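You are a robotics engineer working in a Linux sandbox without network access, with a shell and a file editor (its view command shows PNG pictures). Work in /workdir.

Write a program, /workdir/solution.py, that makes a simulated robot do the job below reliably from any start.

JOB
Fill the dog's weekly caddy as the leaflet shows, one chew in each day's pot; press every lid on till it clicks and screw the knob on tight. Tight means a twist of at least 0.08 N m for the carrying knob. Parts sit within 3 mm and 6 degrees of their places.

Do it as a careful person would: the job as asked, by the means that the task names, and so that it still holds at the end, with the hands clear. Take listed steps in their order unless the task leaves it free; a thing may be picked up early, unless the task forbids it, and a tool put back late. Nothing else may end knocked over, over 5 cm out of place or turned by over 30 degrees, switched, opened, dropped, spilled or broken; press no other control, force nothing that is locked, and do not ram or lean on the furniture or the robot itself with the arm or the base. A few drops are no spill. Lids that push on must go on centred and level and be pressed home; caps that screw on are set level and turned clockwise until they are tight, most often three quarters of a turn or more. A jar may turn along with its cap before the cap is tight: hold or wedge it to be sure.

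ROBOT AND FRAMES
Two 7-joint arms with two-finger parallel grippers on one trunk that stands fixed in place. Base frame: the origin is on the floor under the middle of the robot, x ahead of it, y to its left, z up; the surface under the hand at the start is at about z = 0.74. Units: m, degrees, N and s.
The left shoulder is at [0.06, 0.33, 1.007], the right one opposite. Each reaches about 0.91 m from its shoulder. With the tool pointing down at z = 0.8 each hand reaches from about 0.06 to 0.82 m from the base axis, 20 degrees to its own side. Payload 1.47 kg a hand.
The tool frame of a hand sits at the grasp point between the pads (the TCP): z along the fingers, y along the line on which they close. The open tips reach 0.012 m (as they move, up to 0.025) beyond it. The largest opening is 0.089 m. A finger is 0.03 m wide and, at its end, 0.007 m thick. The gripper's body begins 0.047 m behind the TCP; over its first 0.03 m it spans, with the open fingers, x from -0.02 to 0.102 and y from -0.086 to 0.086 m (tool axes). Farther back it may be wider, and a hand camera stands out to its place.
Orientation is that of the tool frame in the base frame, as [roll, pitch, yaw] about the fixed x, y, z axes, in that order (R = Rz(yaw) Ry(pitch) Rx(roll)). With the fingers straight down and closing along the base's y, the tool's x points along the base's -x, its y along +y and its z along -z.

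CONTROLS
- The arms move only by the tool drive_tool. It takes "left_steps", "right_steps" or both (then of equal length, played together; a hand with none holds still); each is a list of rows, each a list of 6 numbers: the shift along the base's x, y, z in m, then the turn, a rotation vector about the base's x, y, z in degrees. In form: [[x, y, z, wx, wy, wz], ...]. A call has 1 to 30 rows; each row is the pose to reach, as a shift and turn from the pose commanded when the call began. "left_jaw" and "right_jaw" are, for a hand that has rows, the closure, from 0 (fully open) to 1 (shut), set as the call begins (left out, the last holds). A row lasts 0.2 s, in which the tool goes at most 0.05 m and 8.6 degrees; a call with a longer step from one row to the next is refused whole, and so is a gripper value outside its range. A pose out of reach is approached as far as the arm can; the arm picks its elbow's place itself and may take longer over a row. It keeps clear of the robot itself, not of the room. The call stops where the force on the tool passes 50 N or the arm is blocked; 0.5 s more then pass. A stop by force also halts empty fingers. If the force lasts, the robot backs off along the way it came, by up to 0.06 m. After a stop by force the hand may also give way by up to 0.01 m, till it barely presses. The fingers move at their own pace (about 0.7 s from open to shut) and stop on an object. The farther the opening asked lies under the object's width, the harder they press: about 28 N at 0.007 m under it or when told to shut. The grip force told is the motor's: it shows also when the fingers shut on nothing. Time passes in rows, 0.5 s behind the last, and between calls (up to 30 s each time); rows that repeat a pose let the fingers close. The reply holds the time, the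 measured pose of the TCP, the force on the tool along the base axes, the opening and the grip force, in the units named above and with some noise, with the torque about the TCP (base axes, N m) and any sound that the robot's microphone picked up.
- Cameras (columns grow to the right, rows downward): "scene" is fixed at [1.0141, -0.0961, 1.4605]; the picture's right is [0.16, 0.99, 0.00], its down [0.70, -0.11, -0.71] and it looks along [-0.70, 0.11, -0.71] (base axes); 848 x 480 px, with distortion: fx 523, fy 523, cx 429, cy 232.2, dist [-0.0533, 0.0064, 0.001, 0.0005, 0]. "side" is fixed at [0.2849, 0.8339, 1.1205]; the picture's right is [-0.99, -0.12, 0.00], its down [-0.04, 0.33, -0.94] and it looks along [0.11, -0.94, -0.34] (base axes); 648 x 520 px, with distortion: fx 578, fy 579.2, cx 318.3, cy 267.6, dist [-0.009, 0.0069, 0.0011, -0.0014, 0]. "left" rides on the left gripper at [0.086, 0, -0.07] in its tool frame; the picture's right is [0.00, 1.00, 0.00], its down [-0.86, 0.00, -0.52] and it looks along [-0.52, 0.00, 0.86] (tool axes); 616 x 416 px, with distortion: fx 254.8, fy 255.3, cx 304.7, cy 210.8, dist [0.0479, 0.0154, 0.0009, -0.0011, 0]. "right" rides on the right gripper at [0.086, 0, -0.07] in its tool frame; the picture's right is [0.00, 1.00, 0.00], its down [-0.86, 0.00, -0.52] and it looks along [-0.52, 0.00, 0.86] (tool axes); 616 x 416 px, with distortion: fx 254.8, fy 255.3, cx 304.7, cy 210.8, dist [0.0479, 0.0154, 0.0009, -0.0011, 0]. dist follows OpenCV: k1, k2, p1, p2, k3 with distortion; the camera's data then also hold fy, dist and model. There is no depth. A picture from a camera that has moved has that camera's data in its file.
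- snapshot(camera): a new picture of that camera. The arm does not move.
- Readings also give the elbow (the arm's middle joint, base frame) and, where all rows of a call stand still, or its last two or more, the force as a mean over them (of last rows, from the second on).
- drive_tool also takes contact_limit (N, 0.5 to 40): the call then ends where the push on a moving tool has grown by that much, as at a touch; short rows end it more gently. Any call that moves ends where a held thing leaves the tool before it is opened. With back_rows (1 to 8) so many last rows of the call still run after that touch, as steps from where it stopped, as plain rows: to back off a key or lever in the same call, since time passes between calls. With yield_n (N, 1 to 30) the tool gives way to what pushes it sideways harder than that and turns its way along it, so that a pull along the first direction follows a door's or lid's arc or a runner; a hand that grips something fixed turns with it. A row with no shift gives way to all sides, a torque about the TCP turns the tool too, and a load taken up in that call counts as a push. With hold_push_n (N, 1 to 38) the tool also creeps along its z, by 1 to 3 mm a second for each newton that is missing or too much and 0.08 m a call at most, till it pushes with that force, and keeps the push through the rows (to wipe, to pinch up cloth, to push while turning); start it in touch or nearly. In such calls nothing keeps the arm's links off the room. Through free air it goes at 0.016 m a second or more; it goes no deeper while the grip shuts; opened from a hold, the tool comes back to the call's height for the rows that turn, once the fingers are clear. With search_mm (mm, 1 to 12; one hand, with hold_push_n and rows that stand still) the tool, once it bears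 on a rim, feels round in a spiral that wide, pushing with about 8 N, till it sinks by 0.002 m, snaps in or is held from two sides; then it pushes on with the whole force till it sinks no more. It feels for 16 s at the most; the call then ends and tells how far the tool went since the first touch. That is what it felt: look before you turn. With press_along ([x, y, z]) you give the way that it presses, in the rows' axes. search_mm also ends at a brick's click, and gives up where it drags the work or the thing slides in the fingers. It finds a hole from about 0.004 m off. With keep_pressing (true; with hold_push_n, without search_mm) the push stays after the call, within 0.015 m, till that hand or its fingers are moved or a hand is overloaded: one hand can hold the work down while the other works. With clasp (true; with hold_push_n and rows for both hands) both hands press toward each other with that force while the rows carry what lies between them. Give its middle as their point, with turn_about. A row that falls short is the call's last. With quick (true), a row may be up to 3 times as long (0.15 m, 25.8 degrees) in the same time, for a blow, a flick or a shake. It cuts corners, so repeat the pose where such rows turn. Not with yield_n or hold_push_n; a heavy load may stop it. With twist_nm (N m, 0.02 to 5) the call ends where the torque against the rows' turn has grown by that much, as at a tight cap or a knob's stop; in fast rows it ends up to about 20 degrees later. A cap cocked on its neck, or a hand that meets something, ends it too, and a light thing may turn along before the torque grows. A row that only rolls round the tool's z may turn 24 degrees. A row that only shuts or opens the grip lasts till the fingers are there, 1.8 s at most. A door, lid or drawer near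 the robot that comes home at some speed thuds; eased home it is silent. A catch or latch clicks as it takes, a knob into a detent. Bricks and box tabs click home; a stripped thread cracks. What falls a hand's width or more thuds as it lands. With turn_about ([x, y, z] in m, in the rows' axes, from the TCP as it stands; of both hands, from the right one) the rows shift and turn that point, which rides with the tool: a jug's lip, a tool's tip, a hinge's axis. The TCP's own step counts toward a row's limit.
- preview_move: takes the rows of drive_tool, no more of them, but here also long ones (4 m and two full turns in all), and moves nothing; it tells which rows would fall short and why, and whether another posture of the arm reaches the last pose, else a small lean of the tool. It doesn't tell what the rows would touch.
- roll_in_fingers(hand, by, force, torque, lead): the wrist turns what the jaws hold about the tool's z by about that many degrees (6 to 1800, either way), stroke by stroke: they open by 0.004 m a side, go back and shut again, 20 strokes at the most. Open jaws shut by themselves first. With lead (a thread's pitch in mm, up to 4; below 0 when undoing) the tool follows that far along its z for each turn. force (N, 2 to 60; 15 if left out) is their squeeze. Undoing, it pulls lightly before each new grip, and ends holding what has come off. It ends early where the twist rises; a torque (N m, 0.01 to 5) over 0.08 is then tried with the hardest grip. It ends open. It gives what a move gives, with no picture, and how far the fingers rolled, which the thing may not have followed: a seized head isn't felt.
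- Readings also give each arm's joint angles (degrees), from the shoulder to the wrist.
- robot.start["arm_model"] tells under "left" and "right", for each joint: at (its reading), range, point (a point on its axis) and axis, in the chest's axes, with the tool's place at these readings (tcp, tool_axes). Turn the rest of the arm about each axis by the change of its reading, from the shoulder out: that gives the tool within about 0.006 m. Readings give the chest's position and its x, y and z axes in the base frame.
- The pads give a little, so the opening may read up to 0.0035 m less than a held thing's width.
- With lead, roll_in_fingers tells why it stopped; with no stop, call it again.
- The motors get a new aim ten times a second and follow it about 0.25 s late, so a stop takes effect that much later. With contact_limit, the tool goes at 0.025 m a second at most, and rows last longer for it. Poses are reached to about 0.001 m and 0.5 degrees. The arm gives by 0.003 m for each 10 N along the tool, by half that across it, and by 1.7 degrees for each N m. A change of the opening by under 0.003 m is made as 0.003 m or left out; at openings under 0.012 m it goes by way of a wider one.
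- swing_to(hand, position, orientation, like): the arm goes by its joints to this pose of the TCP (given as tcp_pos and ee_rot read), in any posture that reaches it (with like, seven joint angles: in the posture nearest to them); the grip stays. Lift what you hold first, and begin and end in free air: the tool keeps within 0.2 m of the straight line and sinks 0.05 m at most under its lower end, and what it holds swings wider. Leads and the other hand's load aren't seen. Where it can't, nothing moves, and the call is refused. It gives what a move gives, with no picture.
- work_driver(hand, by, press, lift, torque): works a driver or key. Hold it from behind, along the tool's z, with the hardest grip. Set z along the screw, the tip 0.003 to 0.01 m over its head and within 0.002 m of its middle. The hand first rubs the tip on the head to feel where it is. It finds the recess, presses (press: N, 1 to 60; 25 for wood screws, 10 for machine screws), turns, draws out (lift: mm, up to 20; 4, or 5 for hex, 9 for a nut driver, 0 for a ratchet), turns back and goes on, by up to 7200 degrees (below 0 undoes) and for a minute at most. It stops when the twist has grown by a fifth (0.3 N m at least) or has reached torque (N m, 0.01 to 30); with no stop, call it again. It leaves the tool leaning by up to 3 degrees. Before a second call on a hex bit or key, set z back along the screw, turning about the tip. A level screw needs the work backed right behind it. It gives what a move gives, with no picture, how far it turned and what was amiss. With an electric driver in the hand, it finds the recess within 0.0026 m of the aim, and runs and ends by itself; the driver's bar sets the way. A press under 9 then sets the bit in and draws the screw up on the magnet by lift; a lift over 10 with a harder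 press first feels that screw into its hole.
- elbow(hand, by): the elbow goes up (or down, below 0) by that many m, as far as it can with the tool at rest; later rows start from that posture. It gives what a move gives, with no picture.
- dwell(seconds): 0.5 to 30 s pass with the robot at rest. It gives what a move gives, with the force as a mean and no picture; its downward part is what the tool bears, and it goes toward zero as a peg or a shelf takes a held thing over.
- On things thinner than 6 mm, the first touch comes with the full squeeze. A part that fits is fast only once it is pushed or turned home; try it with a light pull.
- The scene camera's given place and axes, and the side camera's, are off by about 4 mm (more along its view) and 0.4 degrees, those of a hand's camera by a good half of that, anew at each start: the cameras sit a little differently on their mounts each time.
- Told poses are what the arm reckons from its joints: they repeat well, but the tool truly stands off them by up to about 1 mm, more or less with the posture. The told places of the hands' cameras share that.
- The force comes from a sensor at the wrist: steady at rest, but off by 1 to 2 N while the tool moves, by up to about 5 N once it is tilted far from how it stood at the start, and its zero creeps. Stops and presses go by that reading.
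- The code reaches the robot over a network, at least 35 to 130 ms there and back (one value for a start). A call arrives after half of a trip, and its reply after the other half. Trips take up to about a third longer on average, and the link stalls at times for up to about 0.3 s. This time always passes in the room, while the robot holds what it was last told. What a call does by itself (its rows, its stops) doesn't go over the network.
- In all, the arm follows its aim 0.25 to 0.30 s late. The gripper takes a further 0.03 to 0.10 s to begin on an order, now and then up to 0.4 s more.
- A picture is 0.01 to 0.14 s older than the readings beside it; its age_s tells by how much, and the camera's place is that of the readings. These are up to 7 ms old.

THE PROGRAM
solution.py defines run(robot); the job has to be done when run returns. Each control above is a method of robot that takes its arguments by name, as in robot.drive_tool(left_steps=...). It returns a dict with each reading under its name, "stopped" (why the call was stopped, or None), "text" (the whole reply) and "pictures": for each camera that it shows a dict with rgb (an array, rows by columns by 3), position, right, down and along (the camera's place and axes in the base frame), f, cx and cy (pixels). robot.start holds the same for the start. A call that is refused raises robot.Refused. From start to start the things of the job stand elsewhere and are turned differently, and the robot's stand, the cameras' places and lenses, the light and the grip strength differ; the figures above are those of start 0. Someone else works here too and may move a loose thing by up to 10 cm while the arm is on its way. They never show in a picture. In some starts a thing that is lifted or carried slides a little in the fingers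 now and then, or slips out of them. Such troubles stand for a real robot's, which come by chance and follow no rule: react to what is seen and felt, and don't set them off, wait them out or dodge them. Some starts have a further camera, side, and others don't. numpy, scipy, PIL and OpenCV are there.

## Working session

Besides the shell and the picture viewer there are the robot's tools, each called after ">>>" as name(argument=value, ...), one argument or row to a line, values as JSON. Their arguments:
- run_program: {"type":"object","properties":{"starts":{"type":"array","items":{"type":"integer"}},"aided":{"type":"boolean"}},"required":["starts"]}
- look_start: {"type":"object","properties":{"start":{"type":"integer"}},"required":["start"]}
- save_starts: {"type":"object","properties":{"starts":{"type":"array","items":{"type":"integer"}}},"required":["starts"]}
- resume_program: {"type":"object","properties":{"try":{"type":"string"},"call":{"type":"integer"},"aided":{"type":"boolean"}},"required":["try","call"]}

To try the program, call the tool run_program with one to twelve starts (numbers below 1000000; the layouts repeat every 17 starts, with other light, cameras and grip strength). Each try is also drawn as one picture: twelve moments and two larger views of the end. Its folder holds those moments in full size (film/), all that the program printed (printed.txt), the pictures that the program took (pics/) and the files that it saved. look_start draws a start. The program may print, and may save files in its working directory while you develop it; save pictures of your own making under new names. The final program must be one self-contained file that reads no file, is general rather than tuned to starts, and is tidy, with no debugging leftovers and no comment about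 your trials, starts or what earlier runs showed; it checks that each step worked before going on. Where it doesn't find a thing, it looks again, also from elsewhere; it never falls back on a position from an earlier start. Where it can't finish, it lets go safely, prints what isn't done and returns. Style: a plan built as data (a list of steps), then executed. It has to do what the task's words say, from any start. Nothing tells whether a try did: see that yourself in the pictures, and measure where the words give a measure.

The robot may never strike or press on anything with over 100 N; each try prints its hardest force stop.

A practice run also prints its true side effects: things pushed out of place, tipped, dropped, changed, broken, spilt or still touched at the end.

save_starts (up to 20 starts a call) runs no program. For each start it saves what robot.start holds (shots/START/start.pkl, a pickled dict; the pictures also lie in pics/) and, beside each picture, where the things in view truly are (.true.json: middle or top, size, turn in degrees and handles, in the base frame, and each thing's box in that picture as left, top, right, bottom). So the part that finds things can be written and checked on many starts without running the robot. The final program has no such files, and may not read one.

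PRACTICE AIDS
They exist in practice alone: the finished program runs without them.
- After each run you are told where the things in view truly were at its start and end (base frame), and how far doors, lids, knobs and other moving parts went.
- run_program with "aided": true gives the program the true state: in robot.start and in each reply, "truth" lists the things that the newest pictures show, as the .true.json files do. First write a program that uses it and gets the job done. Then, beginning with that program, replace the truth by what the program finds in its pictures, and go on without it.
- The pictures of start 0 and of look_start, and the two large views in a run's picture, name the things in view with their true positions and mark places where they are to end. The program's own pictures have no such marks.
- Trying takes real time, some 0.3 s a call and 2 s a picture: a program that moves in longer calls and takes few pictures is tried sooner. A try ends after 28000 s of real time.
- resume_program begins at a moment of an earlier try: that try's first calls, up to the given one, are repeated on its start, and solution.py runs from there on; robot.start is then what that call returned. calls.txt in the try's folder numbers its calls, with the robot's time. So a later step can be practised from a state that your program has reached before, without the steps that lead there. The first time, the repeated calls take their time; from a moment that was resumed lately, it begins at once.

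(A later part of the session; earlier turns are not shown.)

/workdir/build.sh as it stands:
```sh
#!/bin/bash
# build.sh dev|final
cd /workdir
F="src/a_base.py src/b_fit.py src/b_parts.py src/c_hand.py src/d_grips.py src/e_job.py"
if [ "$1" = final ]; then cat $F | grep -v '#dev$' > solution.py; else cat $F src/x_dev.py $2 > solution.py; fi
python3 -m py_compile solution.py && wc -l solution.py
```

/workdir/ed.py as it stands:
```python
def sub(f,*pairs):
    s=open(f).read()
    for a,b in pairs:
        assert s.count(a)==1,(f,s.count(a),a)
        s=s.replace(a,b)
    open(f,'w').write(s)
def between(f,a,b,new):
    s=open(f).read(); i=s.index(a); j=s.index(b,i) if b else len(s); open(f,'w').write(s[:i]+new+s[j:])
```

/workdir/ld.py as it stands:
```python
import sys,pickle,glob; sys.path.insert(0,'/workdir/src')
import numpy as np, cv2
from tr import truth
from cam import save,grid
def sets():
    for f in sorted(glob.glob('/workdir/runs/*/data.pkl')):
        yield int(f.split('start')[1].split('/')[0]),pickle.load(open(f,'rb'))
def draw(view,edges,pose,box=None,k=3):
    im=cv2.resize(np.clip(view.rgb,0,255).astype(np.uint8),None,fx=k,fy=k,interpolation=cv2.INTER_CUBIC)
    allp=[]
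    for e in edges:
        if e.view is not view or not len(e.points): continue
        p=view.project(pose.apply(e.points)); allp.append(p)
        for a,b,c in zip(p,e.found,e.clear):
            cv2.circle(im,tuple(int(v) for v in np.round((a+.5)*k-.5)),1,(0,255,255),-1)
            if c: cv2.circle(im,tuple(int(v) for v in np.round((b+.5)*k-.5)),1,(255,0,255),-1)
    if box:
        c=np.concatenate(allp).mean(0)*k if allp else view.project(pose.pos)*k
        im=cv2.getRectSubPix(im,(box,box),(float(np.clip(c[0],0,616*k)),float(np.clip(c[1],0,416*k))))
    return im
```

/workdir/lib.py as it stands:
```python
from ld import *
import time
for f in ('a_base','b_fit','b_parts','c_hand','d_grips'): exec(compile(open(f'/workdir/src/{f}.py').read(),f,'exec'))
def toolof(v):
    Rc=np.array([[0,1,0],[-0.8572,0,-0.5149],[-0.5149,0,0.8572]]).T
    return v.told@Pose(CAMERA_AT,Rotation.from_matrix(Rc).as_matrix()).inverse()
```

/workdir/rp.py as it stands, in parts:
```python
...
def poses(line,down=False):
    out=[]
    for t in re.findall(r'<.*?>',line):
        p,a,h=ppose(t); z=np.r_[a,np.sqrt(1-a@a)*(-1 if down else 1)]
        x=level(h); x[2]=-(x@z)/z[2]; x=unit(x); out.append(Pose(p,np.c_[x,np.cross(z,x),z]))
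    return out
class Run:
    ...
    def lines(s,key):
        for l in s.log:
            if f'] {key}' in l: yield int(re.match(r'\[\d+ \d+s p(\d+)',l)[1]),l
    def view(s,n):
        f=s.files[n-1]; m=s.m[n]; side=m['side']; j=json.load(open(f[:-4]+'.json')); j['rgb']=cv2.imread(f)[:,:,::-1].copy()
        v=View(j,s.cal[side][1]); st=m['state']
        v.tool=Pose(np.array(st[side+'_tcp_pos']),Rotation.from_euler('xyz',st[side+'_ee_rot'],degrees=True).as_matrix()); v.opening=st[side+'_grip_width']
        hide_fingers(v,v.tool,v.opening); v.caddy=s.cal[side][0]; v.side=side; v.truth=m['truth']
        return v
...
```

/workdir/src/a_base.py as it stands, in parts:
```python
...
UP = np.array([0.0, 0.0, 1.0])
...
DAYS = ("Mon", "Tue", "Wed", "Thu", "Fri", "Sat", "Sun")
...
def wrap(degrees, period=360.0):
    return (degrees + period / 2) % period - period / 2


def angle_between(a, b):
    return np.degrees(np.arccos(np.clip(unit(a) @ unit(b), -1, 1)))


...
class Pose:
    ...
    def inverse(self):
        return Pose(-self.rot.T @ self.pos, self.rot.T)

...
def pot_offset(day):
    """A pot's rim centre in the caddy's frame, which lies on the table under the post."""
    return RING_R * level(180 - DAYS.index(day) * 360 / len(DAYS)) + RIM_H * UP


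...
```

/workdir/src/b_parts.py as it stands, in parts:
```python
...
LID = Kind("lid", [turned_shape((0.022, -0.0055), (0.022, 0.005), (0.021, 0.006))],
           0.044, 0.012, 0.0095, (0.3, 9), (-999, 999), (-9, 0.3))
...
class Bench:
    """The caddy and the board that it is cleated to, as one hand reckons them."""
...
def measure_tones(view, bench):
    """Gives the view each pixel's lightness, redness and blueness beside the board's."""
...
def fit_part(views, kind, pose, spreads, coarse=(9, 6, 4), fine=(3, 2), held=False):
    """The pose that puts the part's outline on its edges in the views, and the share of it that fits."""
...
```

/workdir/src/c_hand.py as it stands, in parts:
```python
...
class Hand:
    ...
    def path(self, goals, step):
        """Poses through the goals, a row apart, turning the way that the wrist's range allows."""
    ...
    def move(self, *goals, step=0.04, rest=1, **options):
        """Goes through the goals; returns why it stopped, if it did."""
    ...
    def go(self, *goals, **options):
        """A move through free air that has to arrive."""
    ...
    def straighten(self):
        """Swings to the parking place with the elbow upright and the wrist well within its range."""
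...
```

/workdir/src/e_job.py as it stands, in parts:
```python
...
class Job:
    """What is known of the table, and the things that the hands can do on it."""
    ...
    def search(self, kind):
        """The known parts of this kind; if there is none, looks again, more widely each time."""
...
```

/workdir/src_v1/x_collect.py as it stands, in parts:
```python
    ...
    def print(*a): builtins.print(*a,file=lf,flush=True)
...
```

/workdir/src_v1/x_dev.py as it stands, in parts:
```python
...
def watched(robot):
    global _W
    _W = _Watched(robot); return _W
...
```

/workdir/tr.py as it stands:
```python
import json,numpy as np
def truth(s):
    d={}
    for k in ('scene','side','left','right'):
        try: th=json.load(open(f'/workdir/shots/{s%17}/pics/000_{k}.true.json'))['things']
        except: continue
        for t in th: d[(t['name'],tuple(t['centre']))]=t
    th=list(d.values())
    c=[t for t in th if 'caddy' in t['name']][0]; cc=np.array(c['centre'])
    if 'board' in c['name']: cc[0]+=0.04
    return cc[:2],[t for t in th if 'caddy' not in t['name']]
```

```bash
cd /workdir && for s in 7 9 11 12 14 17 20 22 36; do echo "$s: rolled" $(grep "\] rolled" runs/013_start$s/log.txt | sed -E 's/.*> ([0-9]+) .*/\1/' | tr '\n' ' ') " twist" $(grep "\] twist" runs/013_start$s/log.txt | awk '{print $6}' | tr '\n' ' '); done; sed -n '/STEP screw/,$p' runs/013_start12/log.txt | grep -E "twist|laid|refit|held|touch" | cut -c1-170; for s in 11 22; do grep -B4 -A4 "\] search" runs/013_start$s/log.txt | cut -c1-230; done
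```

```text
7: rolled 360 360 360 360 360 312  twist 0.1 0.12 0.13 0.12 0.11 0.14 0.12 0.27
9: rolled 360 360 360 360 360 310  twist 0.1 0.1 0.11 0.12 0.13 0.13 0.14 0.27
11: rolled 360 360 360 360 360 312  twist 0.1 0.12 0.16
12: rolled 360 360 360 360 360 299  twist 0.1 0.11 0.12 0.14 0.14 0.13 0.14 0.3
14: rolled 360 360 360 360 360 308  twist 0.1 0.1 0.12 0.12 0.12 0.13 0.12 0.27
17: rolled 360 360 360 360 360 312  twist 0.09 0.1 0.08 0.12 0.13 0.13 0.13 0.18
20: rolled 360 360 360 360 360 288  twist 0.07 0.09 0.1 0.1 0.12 0.13 0.14 0.14 0.14 0.35
22: rolled 360 360 360 360 360 289  twist 0.08 0.09 0.12 0.12 0.14 0.16
36: rolled 360 360 360 360 360 360 2  twist 0.1 0.1 0.11 0.12 0.15
[304 482s p67] held <[1.8, 0.5, 26.2] ax[-0.0, 0.0] h150.1> 0.95 prior <[0.6, -0.0, 26.2] ax[0.1, 0.0] h150.1> true [[1.3, -0.6, 25.9] tilt 1 yaw 99] 0.0337
[304 482s p67] refit <[596.0, 30.3, 740.1] ax[0.0, 0.0] h-0.1>
[306 486s p67] touch [-0.0, 0.4, 0.1] [-0.5 -0.1 0.2] [snap]
[319 670s p67] NOTE roll_in_fingers the twist at the wrist rose to the torque asked for None
[319 670s p67] rolled <[595.3, 30.1, 846.4] ax[0.2, 0.1] h-72.4> 299 the twist at the wrist rose to the torque asked for [-0.04 -0.08 0] 0.0491
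[323 679s p67] twist 0 0.1 <[595.8, 30.1, 846.5] ax[-0.1, 0.1] h72.4> [-0.5 0.2 -0.2]
[324 680s p67] twist 1 0.11 <[595.9, 30.1, 846.5] ax[-0.1, 0.1] h70.4> [-0.3 0.1 -0.4]
[325 681s p67] twist 2 0.12 <[595.9, 30.1, 846.5] ax[0.0, 0.1] h68.3> [-0.4 0 -0.3]
[326 683s p67] twist 3 0.14 <[595.9, 30.1, 846.5] ax[0.0, 0.1] h66.5> [-0.4 0 -0.3]
[327 684s p67] twist 4 0.14 <[595.9, 30.1, 846.5] ax[-0.0, 0.1] h64.4> [-0.4 0.1 -0.3]
[328 685s p67] twist 5 0.13 <[595.9, 30.1, 846.5] ax[-0.0, 0.1] h62.5> [-0.6 0.1 -0.2]
[329 686s p67] twist 6 0.14 <[596.0, 30.1, 846.5] ax[-0.0, 0.1] h60.4> [-0.5 0 -0.3]
[330 688s p67] twist 7 0.3 <[595.9, 30.2, 846.5] ax[-0.0, 0.1] h58.8> [-0.5 -0.1 -0.3]
[334 693s p67] laid <[596.0, 30.3, 859.0] ax[0.0, 0.0] h63.9> [0.2, 0.5, -0.2] [-0.6 0.2 0.4] [22.3 41.9 16.8 76.4 -12.2 63.5 -23.4]
[261 412s p61] held <[-1.3, -0.6, 19.2] ax[3.1, 0.0] h59.9> 0.9091 prior <[-0.4, -0.0, 19.2] ax[0.2, 0.0] h59.9> true [[-0.5, -0.5, 18.1] tilt 0 yaw -22] 0.0444
[261 412s p61] refit <[495.4, -19.7, 740.5] ax[0.0, 0.0] h-0.0>
[263 415s p61] touch [0.1, 0.4, 5.3] [0.2 0.8 0.3] []
[264 420s p61] NOTE drive_tool stopped in row 3 (right hand): it sank and bears again, or is held from two sides; the commanded pose is now the measured one None
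[265 421s p61] search [0.3, -0.5, -1.0] <[553.9, -48.0, 809.9] ax[1.4, 3.0] h64.2> [0 1.1 0.7] []
[269 427s p61] laid <[553.0, -47.5, 822.3] ax[0.0, 0.0] h59.8> [-0.5, 0.2, 1.7] [0.9 0.8 1.2] [-109.7 -39 131.7 101.7 34.8 55.4 -51.9]
[270 429s p61] NOTE drive_tool None snap
[270 429s p61] press 20 <[554.2, -47.5, 822.3] ax[0.2, 0.2] h59.9> [-0.9 -0.3 17.3] 0.026 [snap] None
[271 430s p61] RESULT Fri [snap]
[260 414s p63] held <[1.5, -1.0, 19.9] ax[-0.9, 0.0] h74.6> 0.9256 prior <[0.3, -0.0, 19.9] ax[-0.3, 0.0] h74.6> true [[0.3, -0.2, 21.1] tilt 1 yaw 10] 0.0441
[260 414s p63] refit <[493.9, -119.7, 739.9] ax[0.0, 0.0] h0.1>
[262 418s p63] touch [0.0, 0.6, 7.3] [-0.2 0.1 -0.1] []
[263 426s p63] NOTE drive_tool stopped in row 3 (right hand): it sank and bears again, or is held from two sides; the commanded pose is now the measured one None
[264 427s p63] search [-1.9, -0.7, 2.3] <[551.2, -93.3, 813.3] ax[1.2, -0.3] h114.4> [1.6 0.6 0.6] []
[268 433s p63] laid <[551.6, -91.8, 821.8] ax[0.0, 0.0] h115.9> [0.6, 0.4, 1.1] [-0.9 -0.3 1] [7.4 26.1 20.2 109 -11.9 46.8 -82.1]
[269 436s p63] NOTE drive_tool None snap
[269 436s p63] press 20 <[552.5, -90.8, 822.0] ax[0.4, -0.3] h116.2> [-1.8 -0.7 17.2] 0.0262 [snap] None
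[270 437s p63] RESULT Thu [snap]
```

```bash
cd /workdir
cat > src/x_probe.py <<'E'

def run(robot):
    robot = watched(robot)
    job = Job(robot)
    for h in job.hands:
        h.straighten()
    h = job.hands[0]
    h.go(Pose(np.array([0.35, -0.305, 0.867]), Rotation.from_euler("xyz", [180, 0, -176], degrees=True).as_matrix()))
    rot = Rotation.from_euler("xyz", [-163, -15, -50.4], degrees=True).as_matrix()
    def rows(*goals):
        start = h.pose
        return [np.r_[p.pos - start.pos, Rotation.from_matrix(p.rot @ start.rot.T).as_rotvec(degrees=True)].tolist() for p in goals]
    r = robot.preview_move(left_steps=rows(*[Pose(np.array([0.273, -0.32, z]), rot) for z in (0.865, 0.85, 0.835, 0.82, 0.78)]))
    print({k: v for k, v in r.items() if k != "truth"})
    h.move(Pose(np.array([0.273, -0.32, 0.865]), rot)); print(h.reply["text"][:900])
    h.move(Pose(np.array([0.273, -0.32, 0.82]), rot)); print(h.reply["text"][:900])
    r = robot.preview_move(left_steps=rows(Pose(np.array([0.4, -0.2, 0.82]), rot)))
    print({k: v for k, v in r.items() if k != "truth"})
E
./build.sh dev src/x_probe.py
```

```text
1589 solution.py
```

>>> run_program(
  starts=[5],
  aided=true,
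)

```text
start 5: the program ran to its end; ended at 21 s after 8 calls; force stops 0; side effects: none; picture: runs/014_start5/film.png
truly, at the start (base frame, m): joint chew middle [0.517, 0.082, 0.76], turned 44.0 degrees; probiotic chew middle [0.449, 0.063, 0.76], turned -36.0 degrees; salmon chew middle [0.575, 0.015, 0.76], turned 60.0 degrees; joint chew middle [0.296, -0.22, 0.76], turned -48.0 degrees; probiotic chew middle [0.325, 0.155, 0.76], turned -117.0 degrees; joint chew middle [0.393, 0.198, 0.76], turned -119.0 degrees; salmon chew middle [0.337, 0.084, 0.76], turned 12.0 degrees; window lid middle [0.291, -0.056, 0.757], turned -26.0 degrees; window lid middle [0.505, -0.444, 0.757], turned -26.0 degrees; window lid middle [0.587, -0.35, 0.758], turned -159.0 degrees; window lid middle [0.433, -0.317, 0.758], turned 37.0 degrees; window lid middle [0.38, -0.421, 0.758], turned -46.0 degrees; window lid middle [0.29, -0.325, 0.756], turned 109.0 degrees; window lid middle [0.505, -0.277, 0.758], turned 0.0 degrees; carrying knob middle [0.327, -0.133, 0.767], turned -175.0 degrees; weekly chew caddy middle [0.495, -0.12, 0.783], turned -90.0 degrees
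truly, at the end (base frame, m): joint chew middle [0.517, 0.082, 0.76], turned 44.0 degrees; probiotic chew middle [0.449, 0.063, 0.76], turned -36.0 degrees; salmon chew middle [0.575, 0.015, 0.76], turned 60.0 degrees; joint chew middle [0.296, -0.22, 0.76], turned -48.0 degrees; probiotic chew middle [0.325, 0.155, 0.76], turned -117.0 degrees; joint chew middle [0.393, 0.198, 0.76], turned -119.0 degrees; salmon chew middle [0.337, 0.084, 0.76], turned 12.0 degrees; window lid middle [0.291, -0.056, 0.757], turned -26.0 degrees; window lid middle [0.505, -0.444, 0.757], turned -26.0 degrees; window lid middle [0.587, -0.35, 0.758], turned -159.0 degrees; window lid middle [0.433, -0.317, 0.758], turned 37.0 degrees; window lid middle [0.38, -0.421, 0.758], turned -46.0 degrees; window lid middle [0.29, -0.325, 0.756], turned 109.0 degrees; window lid middle [0.505, -0.277, 0.758], turned 0.0 degrees; carrying knob middle [0.327, -0.133, 0.767], turned -175.0 degrees; chew caddy parts board middle [0.455, -0.12, 0.75], turned -90.0 degrees
{'stopped': None, 'text': 'left hand would fall short: row 3, 4, 5 (row 3: the arm would meet the other arm; short by 0.007 m and 0.0 degrees; no clear posture reaches the last pose from here; it does with the tool turned by [-9.0, 11.0, -4.0] degrees about the base axes)', 'left hand would fall short': 'row 3, 4, 5 (row 3: the arm would meet the other arm; short by 0.007 m and 0.0 degrees; no clear posture reaches the last pose from here; it does with the tool turned by [-9.0, 11.0, -4.0] degrees about the base axes)', 'pictures': {}}
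time: 18.8
left_tcp_pos: [0.2738, -0.3204, 0.8646]
left_ee_rot: [-162.9, -15.0, -50.6]
left_force: [-0.1, -0.1, 0.1]
left_torque: [0.02, -0.01, 0.01]
left_grip_width: 0.0888
left_grasp_force: 0.1
left_joint angles: [55.7, 51.5, 38.3, 69.2, -55.0, 72.2, 53.5]
left_elbow: [0.177, 0.1011, 1.1572]
right_tcp_pos: [0.32, -0.5799, 0.9897]
right_ee_rot: [179.9, 0.0, 46.2]
right_force: [0.1, 0.1, 0.1]
right_torque: [-0.01, 0.0, 0.0]
right_grip_width: 0.0888
right_grasp_force: 0.1
right_joint angles: [-35.6, -22.2, -7.3, 134.9, -2.9, 67.1, -87.4]
right_elbow: [0.005, -0.2988, 1.298]
left joints allow a turn about the tool's z of: [230.0, 0.0]
chest position: [-0.0001, -0.0001, 1.007]
chest axes: [[1.0, 0.0, 0.0], [0.0, 1.0, 0.0], [0.0, 0.0, 1.0]]
time: 20.5
left_tcp_pos: [0.2733, -0.3195, 0.843]
left_ee_rot: [-162.9, -15.0, -50.7]
left_force: [-0.2, -0.2, 0.1]
left_torque: [0.04, -0.02, 0.0]
left_grip_width: 0.0888
left_grasp_force: 0.0
left_joint angles: [45.0, 64.3, 63.5, 69.1, -77.9, 83.2, 59.4]
left_elbow: [0.2211, 0.103, 1.1131]
left hand out of reach, approached as far as the arm can: row 2 (row 2: the arm would meet the other arm; short by 0.022 m and 0.0 degrees)
right_tcp_pos: [0.32, -0.5799, 0.9897]
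right_ee_rot: [179.9, 0.0, 46.1]
right_force: [0.0, 0.2, 0.2]
right_torque: [-0.03, 0.0, 0.0]
right_grip_width: 0.0888
right_grasp_force: 0.2
right_joint angles: [-35.6, -22.2, -7.3, 134.9, -2.9, 67.1, -87.4]
right_elbow: [0.005, -0.2988, 1.298]
left joints allow a turn about the tool's z of: [230.0, -30.0]
chest position: [-0.0001, -0.0001, 1.007]
chest axes: [[1.0, 0.0, 0.0], [0.0, 1.0, 0.0], [0.0, 0.0, 1.0]]
{'stopped': None, 'text': 'every row is in reach', 'every row is in reach': '', 'pictures': {}}
```

```bash
cd /workdir && cat > t12.py <<'E'
from lib import *
import re,ast,sys
sh={'left':np.array([0.06,0.33,1.007]),'right':np.array([0.06,-0.33,1.007])}
def pred(side,p):
    arm=p.pos-0.247*p.axis-sh[side]; al=arm@p.axis; ac=np.linalg.norm(arm-al*p.axis)-0.076; sp=np.hypot(al,ac)
    return np.degrees(np.arctan2(ac,al)-np.arccos(np.clip((sp*sp+.3512**2-.2977**2)/(2*sp*.3512),-1,1)))-12.75
for run in sorted(glob.glob(f'runs/{sys.argv[1]}_start*')):
    rows=[]
    for l in open(run+'/replies.txt'):
        m=re.match(r'(\d+) (\w+) (\w+) (\{.*\}) (\[.*?\]) (\[.*?\]) (\[.*?\]) (\[.*?\]) (\S+) (\S+) (\[.*?\])',l)
        if not m: continue
        p=Pose(np.array(ast.literal_eval(m[5])),Rotation.from_euler('xyz',ast.literal_eval(m[6]),degrees=True).as_matrix()); j=ast.literal_eval(m[11])
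        rows.append((int(m[1]),pred(m[3],p),angle_between(p.axis,-UP),*j))
    r=np.array(rows); low=r[(r[:,8]<22)|(abs(r[:,7])>100)]
    print(run[5:],'maxabs',abs(r[:,3:]).max(0).round().astype(int),'minj6',r[:,8].min(),[(int(a[0]),int(a[1]),int(a[2]),int(a[7]),int(a[8])) for a in low[:9]])
E
python3 t12.py 013; python3 - <<'E'
import re,glob,ast,numpy as np
R=[]
for f in glob.glob('/workdir/runs/013_*/log.txt'):
    kind=None
    for l in open(f):
        if 'STEP' in l: kind='chew' if 'chew' in l else 'lid' if 'lid' in l else 'knob'
        if '] held' in l:
            m=re.findall(r'\[(-?[\d.]+), (-?[\d.]+), (-?[\d.]+)\]',l); ax=re.findall(r'ax\[(-?[\d.]+),',l)
            if len(m)==3: R.append((kind,*[float(x) for k in m for x in k[:2]],float(ax[0])-float(ax[1]),f[-16:-8],l[:14]))
for k in ('chew','lid','knob'):
    a=np.array([r[1:8] for r in R if r[0]==k]); 
    print(k,len(a),'meas-true',np.std(a[:,:2]-a[:,4:6],0).round(2),'prior-true',np.std(a[:,2:4]-a[:,4:6],0).round(2),'mean',np.std((a[:,:2]+a[:,2:4])/2-a[:,4:6],0).round(2),'meas-prior',np.mean(a[:,:2]-a[:,2:4],0).round(2),np.std(a[:,:2]-a[:,2:4],0).round(2),'tilt',a[:,6].std().round(2))
for r in R:
    if abs(r[1]-r[3])>1.3 or abs(r[3]-r[5])>1.3 or abs(r[7])>2.5: print(r)
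E
```

```text
013_start11 maxabs [143  76 150 168  83  95 142] minj6 8.5 [(59, -1, 41, -74, 14), (124, 11, 41, -48, 19), (125, 10, 42, -49, 17), (126, 10, 42, -48, 18), (145, 5, 42, -45, 10), (146, 3, 42, -45, 8), (147, 5, 42, -44, 9)]
013_start12 maxabs [155  68 147 149  88  86 130] minj6 14.1 [(78, 15, 42, -24, 17), (79, 14, 42, -25, 16), (80, 12, 41, -24, 14)]
013_start14 maxabs [155  72 152 150  96  87 151] minj6 -5.1 [(46, 7, 41, -32, 10), (47, 5, 42, -33, 7), (48, -5, 42, -29, -5)]
013_start17 maxabs [154  70 152 172 119  95 163] minj6 10.6 [(57, 7, 41, -43, 12), (58, 5, 42, -43, 10), (80, -20, 42, 118, 13), (99, 18, 41, 25, 21), (100, 17, 41, 24, 19)]
013_start20 maxabs [160  80 162 161 155 103 176] minj6 -94.9 [(40, -14, 42, 51, -17), (41, -18, 42, 46, -21), (42, -17, 42, 47, -20), (61, -21, 42, 33, -23), (62, -23, 42, 22, -24), (63, -20, 42, -61, -33), (64, 46, 0, -140, -67), (66, 67, 0, -155, -72), (83, 3, 41, -74, 21)]
013_start22 maxabs [137  80 123 169  82 103 138] minj6 1.1 [(90, 3, 41, -69, 17), (91, 1, 42, -70, 16), (92, -6, 42, -82, 8), (111, 7, 41, -57, 17), (112, 5, 42, -58, 15), (132, -7, 42, -75, 2), (133, -8, 42, -76, 1), (169, -1, 41, -61, 6), (170, -3, 42, -62, 4)]
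013_start23 maxabs [131  64 145 142  81  85 129] minj6 -13.8 [(106, 14, 41, -24, 16), (167, 17, 41, -21, 19), (168, 16, 42, -21, 17), (169, -11, 42, 0, -11), (172, -12, 42, -8, -12), (173, -13, 42, -8, -13), (174, -12, 42, -4, -12)]
013_start36 maxabs [142  71 151 170  76 101 161] minj6 -9.5 [(41, 4, 42, -47, 9), (42, 2, 42, -48, 7), (43, 8, 42, -47, 14), (62, 9, 42, -38, 13), (63, 7, 41, -39, 11), (64, -9, 42, -32, -9), (83, 10, 42, -34, 14), (84, 9, 42, -34, 12), (85, 8, 42, -34, 12)]
013_start7 maxabs [149  88 123 138 161  96 176] minj6 -95.9 [(40, 21, 42, -4, 21), (41, 19, 41, -4, 19), (42, 18, 41, -3, 18), (104, 13, 42, -43, 19), (105, 11, 42, -44, 17), (106, -10, 41, -36, -9), (126, -13, 41, -101, 9), (127, -15, 42, -106, 9), (128, -18, 42, -129, -1)]
013_start9 maxabs [148  72 152 168 112  86 162] minj6 7.2 [(41, 6, 42, -49, 13), (42, 5, 42, -50, 11), (43, 1, 42, -50, 7), (150, -17, 42, -111, 15), (169, 9, 42, -5, 10), (170, 8, 42, -6, 9), (171, 8, 42, -5, 8)]
chew 68 meas-true [0.86 0.8 ] prior-true [0.78 0.36] mean [0.71 0.51] meas-prior [ 0.15 -0.14] [0.82 0.69] tilt 0.0
lid 64 meas-true [1.   0.77] prior-true [0.77 0.44] mean [0.75 0.53] meas-prior [-0.19  0.1 ] [0.97 0.66] tilt 1.11
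knob 9 meas-true [0.52 0.76] prior-true [0.91 0.28] mean [0.63 0.47] meas-prior [ 0.22 -0.36] [0.78 0.64] tilt 0.49
('chew', -1.9, -0.8, -0.4, 0.0, -1.3, 0.5, 0.0, '_start12', '[92 150s p27] ')
('lid', -1.7, -1.3, -0.2, 0.0, -1.3, 0.1, 2.6, '_start12', '[171 267s p46]')
('lid', -0.2, 1.3, 0.3, -0.0, -1.2, 0.4, 1.9, '_start12', '[191 303s p49]')
('lid', 0.1, 0.9, 0.5, -0.0, 0.1, 0.4, 2.7, '_start12', '[229 364s p55]')
('lid', -1.0, 1.3, -0.3, -0.0, -1.7, 0.5, 2.6, '_start12', '[248 396s p58]')
('lid', -0.8, 0.6, 0.7, 0.0, 1.2, -0.4, 3.7, '_start12', '[285 454s p64]')
('chew', 0.2, 0.5, 0.8, -0.0, -0.7, -0.1, 0.0, '_start22', '[125 197s p36]')
('lid', 0.1, 0.0, 0.1, -0.0, 0.6, -0.1, 3.1999999999999997, '_start22', '[207 327s p54]')
('lid', 4.7, -1.1, 0.6, -0.0, 1.8, -0.1, -2.4, '_start22', '[244 389s p60]')
('lid', -0.8, 0.0, 0.5, 0.0, -1.6, 0.3, 3.6, '_start22', '[300 485s p69]')
('chew', 0.1, -1.1, 0.8, 0.0, -0.7, 0.2, 0.0, '_start14', '[81 128s p25] ')
('lid', -2.2, 1.2, -0.1, -0.0, -1.6, 0.3, 2.5, '_start14', '[242 384s p59]')
('lid', 1.1, 0.5, -0.3, -0.0, -0.9, -0.3, 1.0999999999999999, '_start14', '[279 447s p65]')
('knob', 0.9, 0.7, -0.6, -0.0, 1.6, -0.2, -0.3, '_start14', '[316 504s p71]')
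('chew', 2.0, -0.7, -0.0, 0.0, -0.1, 0.8, 0.0, '_start23', '[33 52s p13] h')
('chew', 0.7, 0.3, 0.6, -0.0, -1.4, -0.4, 0.0, '_start20', '[76 130s p23] ')
('chew', 1.9, 0.8, -0.2, -0.0, -1.4, -0.1, 0.0, '_start20', '[141 234s p38]')
('lid', -0.4, 0.8, -0.3, -0.0, -1.7, -0.5, 1.7999999999999998, '_start20', '[189 301s p50]')
('lid', 2.5, 0.3, 0.5, 0.0, 1.5, 0.3, -1.9, '_start20', '[282 457s p64]')
('chew', 3.5, -0.5, 0.5, 0.0, 1.0, -0.2, 0.0, '3_start7', '[54 83s p18] h')
('lid', -1.3, -0.5, -0.6, -0.0, -1.0, -0.6, 3.1, '3_start7', '[336 453s p42]')
('lid', -0.6, 0.7, 0.2, 0.0, 0.7, -0.9, 4.0, '_start36', '[205 321s p52]')
('lid', -1.0, -0.4, 0.1, 0.0, 0.7, 0.4, 3.3000000000000003, '_start36', '[224 350s p55]')
('lid', -2.2, 0.3, 0.4, -0.0, 0.4, 0.5, 3.3, '_start36', '[242 376s p58]')
('lid', -1.1, 0.4, -0.3, -0.0, -1.8, 0.1, 2.3, '3_start9', '[239 390s p57]')
('lid', -0.9, -0.5, 0.3, -0.0, -1.3, 0.7, 1.6, '3_start9', '[275 445s p63]')
('chew', -1.2, -0.6, -0.1, 0.0, -1.6, 0.4, 0.0, '_start17', '[150 233s p41]')
('lid', -0.9, 0.4, -0.6, 0.0, -0.4, 0.0, 2.5999999999999996, '_start11', '[213 333s p53]')
('lid', -1.3, -0.9, 0.2, 0.0, -1.2, -0.3, 2.7, '_start11', '[231 362s p56]')
('lid', -1.3, -0.6, -0.4, -0.0, -0.5, -0.5, 2.9, '_start11', '[261 412s p61]')
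('lid', -0.9, -0.1, -0.3, -0.0, -0.7, 0.0, 3.0, '_start11', '[281 446s p64]')
('lid', -0.2, -0.4, 0.0, 0.0, 0.1, -0.5, 2.9000000000000004, '_start11', '[300 476s p67]')
```

```bash
cd /workdir && python3 - <<'E'
from ed import *
sub('rp.py',("v.caddy=s.cal[side][0]; v.side=side;","v.bench=Bench(s.cal[side][0]); measure_tones(v,v.bench); v.side=side;"))
E
cat > t13.py <<'E'
from rp import *
import sys
res={}
for run in sorted(os.path.basename(r) for r in glob.glob('runs/013_start*')):
    R=Run(run)
    for n,l in R.lines('held'):
        st=[x for p,x in R.lines('STEP') if p<n][-1]
        if 'lid' not in st: continue
        v=R.view(n); ps=poses(l,True); prior=ps[1]
        true=np.array(ast.literal_eval(re.search(r'true \[(\[.*?\])',l)[1]))/1000
        seen=copy(v); seen.pose=v.tool.inverse()@v.pose
        for name,sp in (('t3',[3,.5,0,0,3,0]),('t1',[3,.5,0,0,1,0]),('t0',[3,.5,0,0,0,0]),('t0z',[3,.5,.3,0,0,0])):
            p,sh=fit_part([seen],LID,prior,sp,(),(4,3,2),held=True)
            res.setdefault(name,[]).append([*(1000*(p.pos-true)[:2]),*(1000*(p.pos-prior.pos)[:2]),angle_between(p.axis,prior.axis),sh,*(1000*(prior.pos-true)[:2])])
for k,a in res.items():
    a=np.array(a); print(k,'mean',a.mean(0).round(2),'std',a.std(0).round(2),'max',abs(a).max(0).round(1),'minshare',a[:,5].min().round(2))
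    for w in (0,.3,.5,.7,1): print('   w',w,np.std(a[:,6]+w*a[:,2]).round(2),end='')
    print()
E
grep -n "^import\|^from" ld.py | head -5; sed -i '1a import os' t13.py; python3 t13.py
```

```text
1:import sys,pickle,glob; sys.path.insert(0,'/workdir/src')
2:import numpy as np, cv2
3:from tr import truth
4:from cam import save,grid
t3 mean [ 0.13  0.05 -0.16  0.07  2.14  0.89  0.3  -0.02] std [0.92 0.76 0.74 0.64 1.04 0.09 0.77 0.44] max [2.  1.6 2.1 1.4 5.6 1.  2.1 1. ] minshare 0.44
   w 0 0.77   w 0.3 0.74   w 0.5 0.76   w 0.7 0.81   w 1 0.92
t1 mean [ 0.11  0.06 -0.19  0.08  2.08  0.9   0.3  -0.02] std [0.92 0.77 0.79 0.65 0.96 0.07 0.77 0.44] max [2.  1.6 2.2 1.4 5.3 1.  2.1 1. ] minshare 0.48
   w 0 0.77   w 0.3 0.73   w 0.5 0.75   w 0.7 0.8   w 1 0.92
t0 mean [ 0.3   0.05  0.    0.07  0.    0.77  0.3  -0.02] std [0.88 0.76 0.76 0.64 0.   0.13 0.77 0.44] max [2.  1.6 2.2 1.4 0.  0.9 2.1 1. ] minshare 0.39
   w 0 0.77   w 0.3 0.72   w 0.5 0.73   w 0.7 0.77   w 1 0.88
t0z mean [ 1.24  0.08  0.94  0.09  0.    0.93  0.3  -0.02] std [0.99 0.78 0.66 0.66 0.   0.08 0.77 0.44] max [3.2 1.6 2.2 1.5 0.  1.  2.1 1. ] minshare 0.33
   w 0 0.77   w 0.3 0.78   w 0.5 0.82   w 0.7 0.88   w 1 0.99
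```

```bash
cd /workdir && cat > t14.py <<'E'
from rp import *
import os,sys
for run in sorted(os.path.basename(r) for r in glob.glob(f'runs/{sys.argv[1]}_start*')):
    R=Run(run); c0=np.round(R.cal['left'][0].pos[:2]/0.005)*0.005; hist={}
    first=min([p for p,l in R.lines('STEP press')] or [999])
    for n,m in R.m.items():
        if n<first: continue
        for t in m['truth']:
            if t['name'].endswith('chew'):
                for d in DAYS:
                    off=np.array(t['centre'][:2])-c0-pot_offset(d)[:2]
                    if np.linalg.norm(off)<0.01: hist.setdefault(d,[]).append((n,*np.round(off*1000,1),wrap(t['yaw'],90)))
            if t['name']=='weekly chew caddy': hist.setdefault('cad',[]).append((n,*np.round((t['centre'][:2]-c0)*1000,1),wrap(t['yaw'],90)))
    print(run)
    for d,h in hist.items():
        out=[h[0]]
        for x in h[1:]:
            if max(abs(np.array(x[1:3])-out[-1][1:3]))>1.5 or abs(x[3]-out[-1][3])>2: out.append(x)
        if len(out)>1: print('  ',d,' '.join(f'p{a}({b:.0f},{c:.0f},{e:.0f})' for a,b,c,e in out))
E
python3 t14.py 013; sed -n '/STEP press a lid on the Sun/,/STEP screw/p' runs/013_start11/log.txt | cut -c1-200
```

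```text
013_start11
   Sat p44(-0,0,1) p65(2,1,1)
   Sun p44(1,1,1) p65(3,3,1)
   Mon p44(0,-0,1) p65(2,1,1)
013_start12
013_start14
   Fri p47(0,1,41) p51(0,1,37) p54(1,1,30) p57(1,1,23) p63(1,1,28) p66(1,1,37) p69(1,1,40)
013_start17
013_start20
013_start22
   Mon p48(0,-0,-1) p70(1,2,-1)
   Sun p48(-0,-1,0) p70(1,2,0)
013_start23
   Fri p46(-1,1,40) p50(-1,1,36) p53(-1,1,29) p58(-1,1,22) p64(-1,1,27) p67(-1,1,36)
013_start36
013_start7
013_start9
[290 461s p64] STEP press a lid on the Sun pot
[292 465s p65] above lid <[430.9, -330.9, 757.2] ax[0.0, 0.0] h0.0> 1 [err [-0.1, 0.1, -0.8] tilt 0 yaw -102]
[294 466s p66] hover lid <[430.9, -330.9, 757.2] ax[0.0, 0.0] h0.0> 1 [err [-0.1, 0.1, -0.8] tilt 0 yaw -102]
[294 466s p66] grip right True 0.4091 <[430.9, -330.9, 777.1] ax[0.0, 0.0] h105.0> <[455.8, -69.9, 811.1] ax[0.0, 0.0] h141.4> 285.1 288.1
[297 472s p66] closed 0.0436 16.3 [0.2 1.1 0.5] <[0.0, 0.0, 19.5] ax[0.3, -0.0] h105.3>
[300 476s p67] held <[-0.2, -0.4, 19.5] ax[3.2, -0.0] h105.3> 0.9153 prior <[0.0, 0.0, 19.5] ax[0.3, -0.0] h105.3> true [[0.1, -0.5, 18.7] tilt 0 yaw -66] 0.0436
[300 476s p67] refit <[495.5, -19.5, 740.7] ax[0.0, 0.0] h0.3>
[302 479s p67] touch [0.7, -0.4, -0.0] [0.1 1 0] []
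[306 485s p67] laid <[455.9, -69.8, 822.5] ax[0.0, 0.0] h138.3> [0.2, 0.1, 1.3] [-0.3 1.1 0.9] [-89.3 -24.8 120.7 125.3 30.2 45.5 -126.5]
[307 487s p67] NOTE drive_tool None snap
[307 487s p67] press 20 <[457.3, -68.5, 822.3] ax[0.1, 0.3] h138.1> [-1.1 1 17.1] 0.0264 [snap] None
[308 488s p67] RESULT Sun [snap]
[308 488s p67] STEP screw the knob on tight
```

```bash
cd /workdir && cat > t15.py <<'E'
from rp import *
import sys
R=Run(sys.argv[1]); c0=np.round(R.cal['left'][0].pos[:2]/0.005)*0.005
for n,m in R.m.items():
    if n<int(sys.argv[2]): continue
    o=[]
    for d in DAYS:
        s=''
        for t in m['truth']:
            off=np.array(t['centre'][:2])-c0-pot_offset(d)[:2]
            if np.linalg.norm(off)<0.01: s+=('c' if 'chew' in t['name'] else 'L')+'(%.1f,%.1f)'%tuple(off*1000)
        if s: o.append(d+s)
    for t in m['truth']:
        if t['name']=='weekly chew caddy': o.append(f"cad{np.round((t['centre'][:2]-c0)*1000,1)}{t['yaw']}")
    if o: print(n,' '.join(o))
E
python3 t15.py 013_start11 44 | cut -c1-220; grep -E "\] (press|laid)" runs/013_start11/log.txt | tail -15 | cut -c1-120
```

```text
44 Monc(0.0,-0.0) Tuec(0.9,-0.0) Wedc(0.8,-0.4) Thuc(0.3,0.2) Fric(0.3,0.8) Satc(-0.2,0.4) Sunc(0.9,1.0) cad[0. 0.]-90.0
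45 Monc(0.0,-0.0) Tuec(0.9,-0.0) Wedc(0.8,-0.4) Thuc(0.3,0.2) Fric(0.3,0.8) Satc(-0.2,0.4) Sunc(0.9,1.0) cad[0. 0.]-90.0
46 Monc(0.0,-0.0) Tuec(0.9,-0.0) Wedc(0.8,-0.4) Thuc(0.3,0.2) Fric(0.3,0.8) Satc(-0.2,0.4) Sunc(0.9,1.0) cad[0. 0.]-90.0
47 Monc(0.0,-0.0)L(-1.0,-0.0) Tuec(0.9,-0.0) Wedc(0.8,-0.4) Thuc(0.3,0.2) Fric(0.3,0.8) Satc(-0.2,0.4) Sunc(0.9,1.0) cad[0. 0.]-90.0
48 Monc(0.0,-0.0)L(0.0,-0.0) Tuec(0.9,-0.0) Wedc(0.8,-0.4) Thuc(0.3,-0.8) Fric(0.3,-0.2) Satc(-0.2,0.4) Sunc(0.9,1.0)
49 Monc(0.0,-0.0)L(0.0,-0.0) Tuec(0.9,-0.0) Wedc(0.8,-0.4) Thuc(0.3,-0.8) Fric(0.3,-0.2) Satc(-0.2,0.4) Sunc(0.9,1.0)
50 Monc(0.0,-0.0)L(0.0,-0.0) Tuec(0.9,-0.0)L(-0.1,-0.0) Wedc(0.8,-0.4) Thuc(0.3,-0.8) Fric(0.3,-0.2) Satc(-0.2,0.4) Sunc(0.9,1.0) cad[0. 0.]-90.0
51 Monc(0.0,-0.0)L(0.0,-0.0) Tuec(0.9,-0.0)L(-0.1,-0.0) Wedc(0.8,-0.4) Thuc(0.3,-0.8) Fric(0.3,-0.2) Satc(-0.2,0.4) Sunc(0.9,1.0) cad[0. 0.]-90.0
52 Monc(0.0,-0.0)L(0.0,-0.0) Tuec(0.9,-0.0)L(-0.1,-0.0) Wedc(0.8,-0.4) Thuc(0.3,-0.8) Fric(0.3,-0.2) Satc(-0.2,0.4) Sunc(0.9,1.0)
53 Monc(0.0,-0.0)L(0.0,-0.0) Tuec(0.9,-0.0)L(-0.1,-0.0) Wedc(0.8,-0.4)L(-0.2,0.6) Thuc(0.3,-0.8) Fric(0.3,-0.2) Satc(-0.2,0.4) Sunc(0.9,1.0) cad[0. 0.]-90.0
54 Monc(1.0,-0.0)L(0.0,-0.0) Tuec(0.9,-0.0)L(-0.1,-0.0) Wedc(0.8,-0.4)L(-0.2,0.6) Thuc(0.3,-0.8) Fric(1.3,-0.2) Satc(-0.2,0.4) Sunc(0.9,1.0) cad[0. 0.]-90.0
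55 Monc(1.0,-0.0)L(0.0,-0.0) Tuec(0.9,-0.0)L(-0.1,-0.0) Wedc(0.8,-0.4)L(-0.2,0.6) Thuc(0.3,-0.8) Fric(1.3,-0.2) Satc(-0.2,0.4) Sunc(0.9,1.0) cad[0. 0.]-90.0
56 Monc(1.0,-0.0)L(0.0,-0.0) Tuec(0.9,-0.0)L(-0.1,-0.0) Wedc(0.8,-0.4)L(-0.2,0.6) Thuc(0.3,-0.8)L(0.3,-0.8) Fric(1.3,-0.2) Satc(-0.2,0.4) Sunc(0.9,1.0) cad[0. 0.]-90.0
57 Monc(1.0,-0.0)L(0.0,-0.0) Tuec(0.9,-0.0)L(-0.1,-0.0) Wedc(0.8,-0.4)L(-0.2,0.6) Thuc(0.3,0.2)L(0.3,0.2) Fric(1.3,-0.2) Satc(0.8,0.4) Sunc(0.9,1.0)
58 Monc(1.0,-0.0)L(0.0,-0.0) Tuec(0.9,-0.0)L(-0.1,-0.0) Wedc(0.8,-0.4)L(-0.2,0.6) Thuc(0.3,0.2)L(0.3,0.2) Fric(1.3,-0.2) Satc(0.8,0.4) Sunc(0.9,1.0)
59 Monc(1.0,-0.0)L(0.0,-0.0) Tuec(0.9,-0.0)L(-0.1,-0.0) Wedc(0.8,-0.4)L(-0.2,0.6) Thuc(0.3,0.2)L(0.3,0.2) Fric(1.3,-0.2) Satc(0.8,0.4) Sunc(0.9,1.0)
60 Monc(1.0,-0.0)L(0.0,-0.0) Tuec(0.9,-0.0)L(-0.1,-0.0) Wedc(0.8,-0.4)L(-0.2,0.6) Thuc(0.3,0.2)L(0.3,0.2) Fric(1.3,-0.2) Satc(0.8,0.4) Sunc(0.9,1.0)
61 Monc(1.0,-0.0)L(0.0,-0.0) Tuec(0.9,-0.0)L(-0.1,-0.0) Wedc(0.8,-0.4)L(-0.2,0.6) Thuc(0.3,0.2)L(0.3,0.2) Fric(1.3,-0.2)L(-0.7,-0.2) Satc(0.8,0.4) Sunc(0.9,1.0) cad[0. 0.]-90.0
62 Monc(1.0,-0.0)L(0.0,-0.0) Tuec(0.9,-0.0)L(-0.1,-0.0) Wedc(0.8,-0.4)L(0.8,0.6) Thuc(1.3,0.2)L(0.3,0.2) Fric(1.3,0.8)L(0.3,-0.2) Satc(0.8,0.4) Sunc(0.9,1.0) cad[0. 0.]-90.0
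63 Monc(1.0,-0.0)L(0.0,-0.0) Tuec(0.9,-0.0)L(-0.1,-0.0) Wedc(0.8,-0.4)L(0.8,0.6) Thuc(1.3,0.2)L(0.3,0.2) Fric(1.3,0.8)L(0.3,-0.2) Satc(0.8,0.4) Sunc(0.9,1.0) cad[0. 0.]-90.0
64 Monc(1.0,-0.0)L(0.0,-0.0) Tuec(0.9,-0.0)L(-0.1,-0.0) Wedc(0.8,-0.4)L(0.8,0.6) Thuc(1.3,0.2)L(0.3,0.2) Fric(1.3,0.8)L(0.3,-0.2) Satc(0.8,0.4)L(-0.2,0.4) Sunc(0.9,1.0) cad[0. 0.]-90.0
65 Monc(2.0,1.0)L(1.0,-0.0) Tuec(0.9,-0.0)L(0.9,-0.0) Wedc(0.8,0.6)L(0.8,0.6) Thuc(1.3,0.2)L(0.3,0.2) Fric(1.3,0.8)L(1.3,0.8) Satc(1.8,1.4)L(0.8,0.4) Sunc(2.9,3.0) cad[1. 0.]-90.0
66 Monc(2.0,1.0)L(1.0,-0.0) Tuec(0.9,-0.0)L(0.9,-0.0) Wedc(0.8,0.6)L(0.8,0.6) Thuc(1.3,0.2)L(0.3,0.2) Fric(1.3,0.8)L(1.3,0.8) Satc(1.8,1.4)L(0.8,0.4) Sunc(2.9,3.0)
67 Monc(2.0,1.0)L(1.0,-0.0) Tuec(0.9,-0.0)L(0.9,-0.0) Wedc(0.8,0.6)L(0.8,0.6) Thuc(1.3,0.2)L(0.3,0.2) Fric(1.3,0.8)L(1.3,0.8) Satc(1.8,1.4)L(0.8,0.4) Sunc(2.9,3.0)L(0.9,0.0) cad[1. 0.]-90.0
68 Monc(2.0,1.0)L(1.0,-0.0) Tuec(0.9,-0.0)L(0.9,-0.0) Wedc(0.8,0.6)L(0.8,0.6) Thuc(1.3,0.2)L(0.3,0.2) Fric(1.3,0.8)L(1.3,0.8) Satc(1.8,1.4)L(0.8,0.4) Sunc(2.9,3.0)L(0.9,0.0) cad[1. 0.]-90.0
69 Monc(2.0,1.0)L(1.0,-0.0) Tuec(0.9,-0.0)L(0.9,-0.0) Wedc(0.8,0.6)L(0.8,0.6) Thuc(1.3,0.2)L(0.3,0.2) Fric(1.3,0.8)L(1.3,0.8) Satc(1.8,1.4)L(0.8,0.4) Sunc(2.9,3.0)L(0.9,0.0) cad[1. 0.]-90.0
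70 Monc(2.0,1.0)L(1.0,-0.0) Tuec(0.9,-0.0)L(0.9,-0.0) Wedc(0.8,0.6)L(0.8,0.6) Thuc(1.3,0.2)L(0.3,0.2) Fric(1.3,0.8)L(1.3,0.8) Satc(1.8,1.4)L(0.8,0.4) Sunc(2.9,3.0)L(0.9,0.0) cad[1. 0.]-90.0
71 Monc(2.0,1.0)L(1.0,-0.0) Tuec(0.9,-0.0)L(0.9,-0.0) Wedc(0.8,0.6)L(0.8,0.6) Thuc(1.3,0.2)L(0.3,0.2) Fric(1.3,0.8)L(1.3,0.8) Satc(1.8,1.4)L(0.8,0.4) Sunc(2.9,3.0)L(0.9,0.0) cad[1. 0.]-90.0
72 Monc(2.0,1.0)L(1.0,-0.0) Tuec(0.9,-0.0)L(0.9,-0.0) Wedc(0.8,0.6)L(0.8,0.6) Thuc(1.3,0.2)L(0.3,0.2) Fric(1.3,0.8)L(1.3,0.8) Satc(1.8,1.4)L(0.8,0.4) Sunc(2.9,3.0)L(0.9,0.0) cad[1. 0.]-90.0
73 Monc(2.0,1.0)L(1.0,-0.0) Tuec(0.9,-0.0)L(0.9,-0.0) Wedc(0.8,0.6)L(0.8,0.6) Thuc(1.3,0.2)L(0.3,0.2) Fric(1.3,0.8)L(1.3,0.8) Satc(1.8,1.4)L(0.8,0.4) Sunc(2.9,3.0)L(0.9,0.0) cad[1. 0.]-90.0
[182 284s p47] press 20 <[429.9, -19.6, 821.7] ax[0.1, -0.2] h-88.3> [-1 -0.2 15.8] 0.026 [snap] None
[199 307s p50] laid <[454.0, 30.7, 822.2] ax[0.0, 0.0] h-142.2> [-0.1, 0.2, 1.1] [-0.2 0.3 0.8] [-25.5 39 68.8 119 -45.9
[200 309s p50] press 20 <[454.8, 30.2, 821.0] ax[0.2, -0.1] h-142.3> [1 -0.1 13.9] 0.0316 [snap] None
[219 343s p53] laid <[509.2, 42.4, 822.6] ax[0.0, 0.0] h-20.4> [-0.7, 0.6, 1.3] [0.1 0.5 0.4] [-97.6 -45.2 126.1 96.9 41
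[220 345s p53] press 20 <[509.1, 43.4, 821.1] ax[0.2, 0.2] h-20.3> [-0.7 0.1 16.6] 0.034 [snap] None
[237 371s p56] laid <[552.9, 7.6, 822.1] ax[0.0, 0.0] h109.4> [0.3, 0.3, 1.8] [0.1 0.7 0.7] [-118.7 -38.5 146.7 94 24.4 
[238 374s p56] press 20 <[554.0, 8.0, 822.0] ax[0.5, 0.3] h109.2> [-0.8 -1.3 17.8] 0.0288 [snap] None
[269 427s p61] laid <[553.0, -47.5, 822.3] ax[0.0, 0.0] h59.8> [-0.5, 0.2, 1.7] [0.9 0.8 1.2] [-109.7 -39 131.7 101.7 34
[270 429s p61] press 20 <[554.2, -47.5, 822.3] ax[0.2, 0.2] h59.9> [-0.9 -0.3 17.3] 0.026 [snap] None
[287 456s p64] laid <[509.9, -82.3, 822.1] ax[0.0, 0.0] h13.8> [-0.1, 0.1, 1.6] [0 0.6 0.9] [-94.5 -38.2 116.7 114.5 42.
[288 458s p64] press 20 <[510.1, -82.3, 822.4] ax[0.4, 0.2] h13.8> [-2.5 -0.5 19.3] 0.0304 [] None
[289 460s p64] press 29 <[510.3, -82.2, 821.7] ax[0.4, 0.4] h13.7> [-1.1 0.5 27] 0.028 [snap] None
[306 485s p67] laid <[455.9, -69.8, 822.5] ax[0.0, 0.0] h138.3> [0.2, 0.1, 1.3] [-0.3 1.1 0.9] [-89.3 -24.8 120.7 125.3 
[307 487s p67] press 20 <[457.3, -68.5, 822.3] ax[0.1, 0.3] h138.1> [-1.1 1 17.1] 0.0264 [snap] None
[359 698s p73] laid <[495.7, -19.2, 859.0] ax[0.0, 0.0] h65.5> [-0.1, 0.3, 0.5] [-0.5 1 0.8] [-92 -34.6 119.4 108.7 35.6
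```

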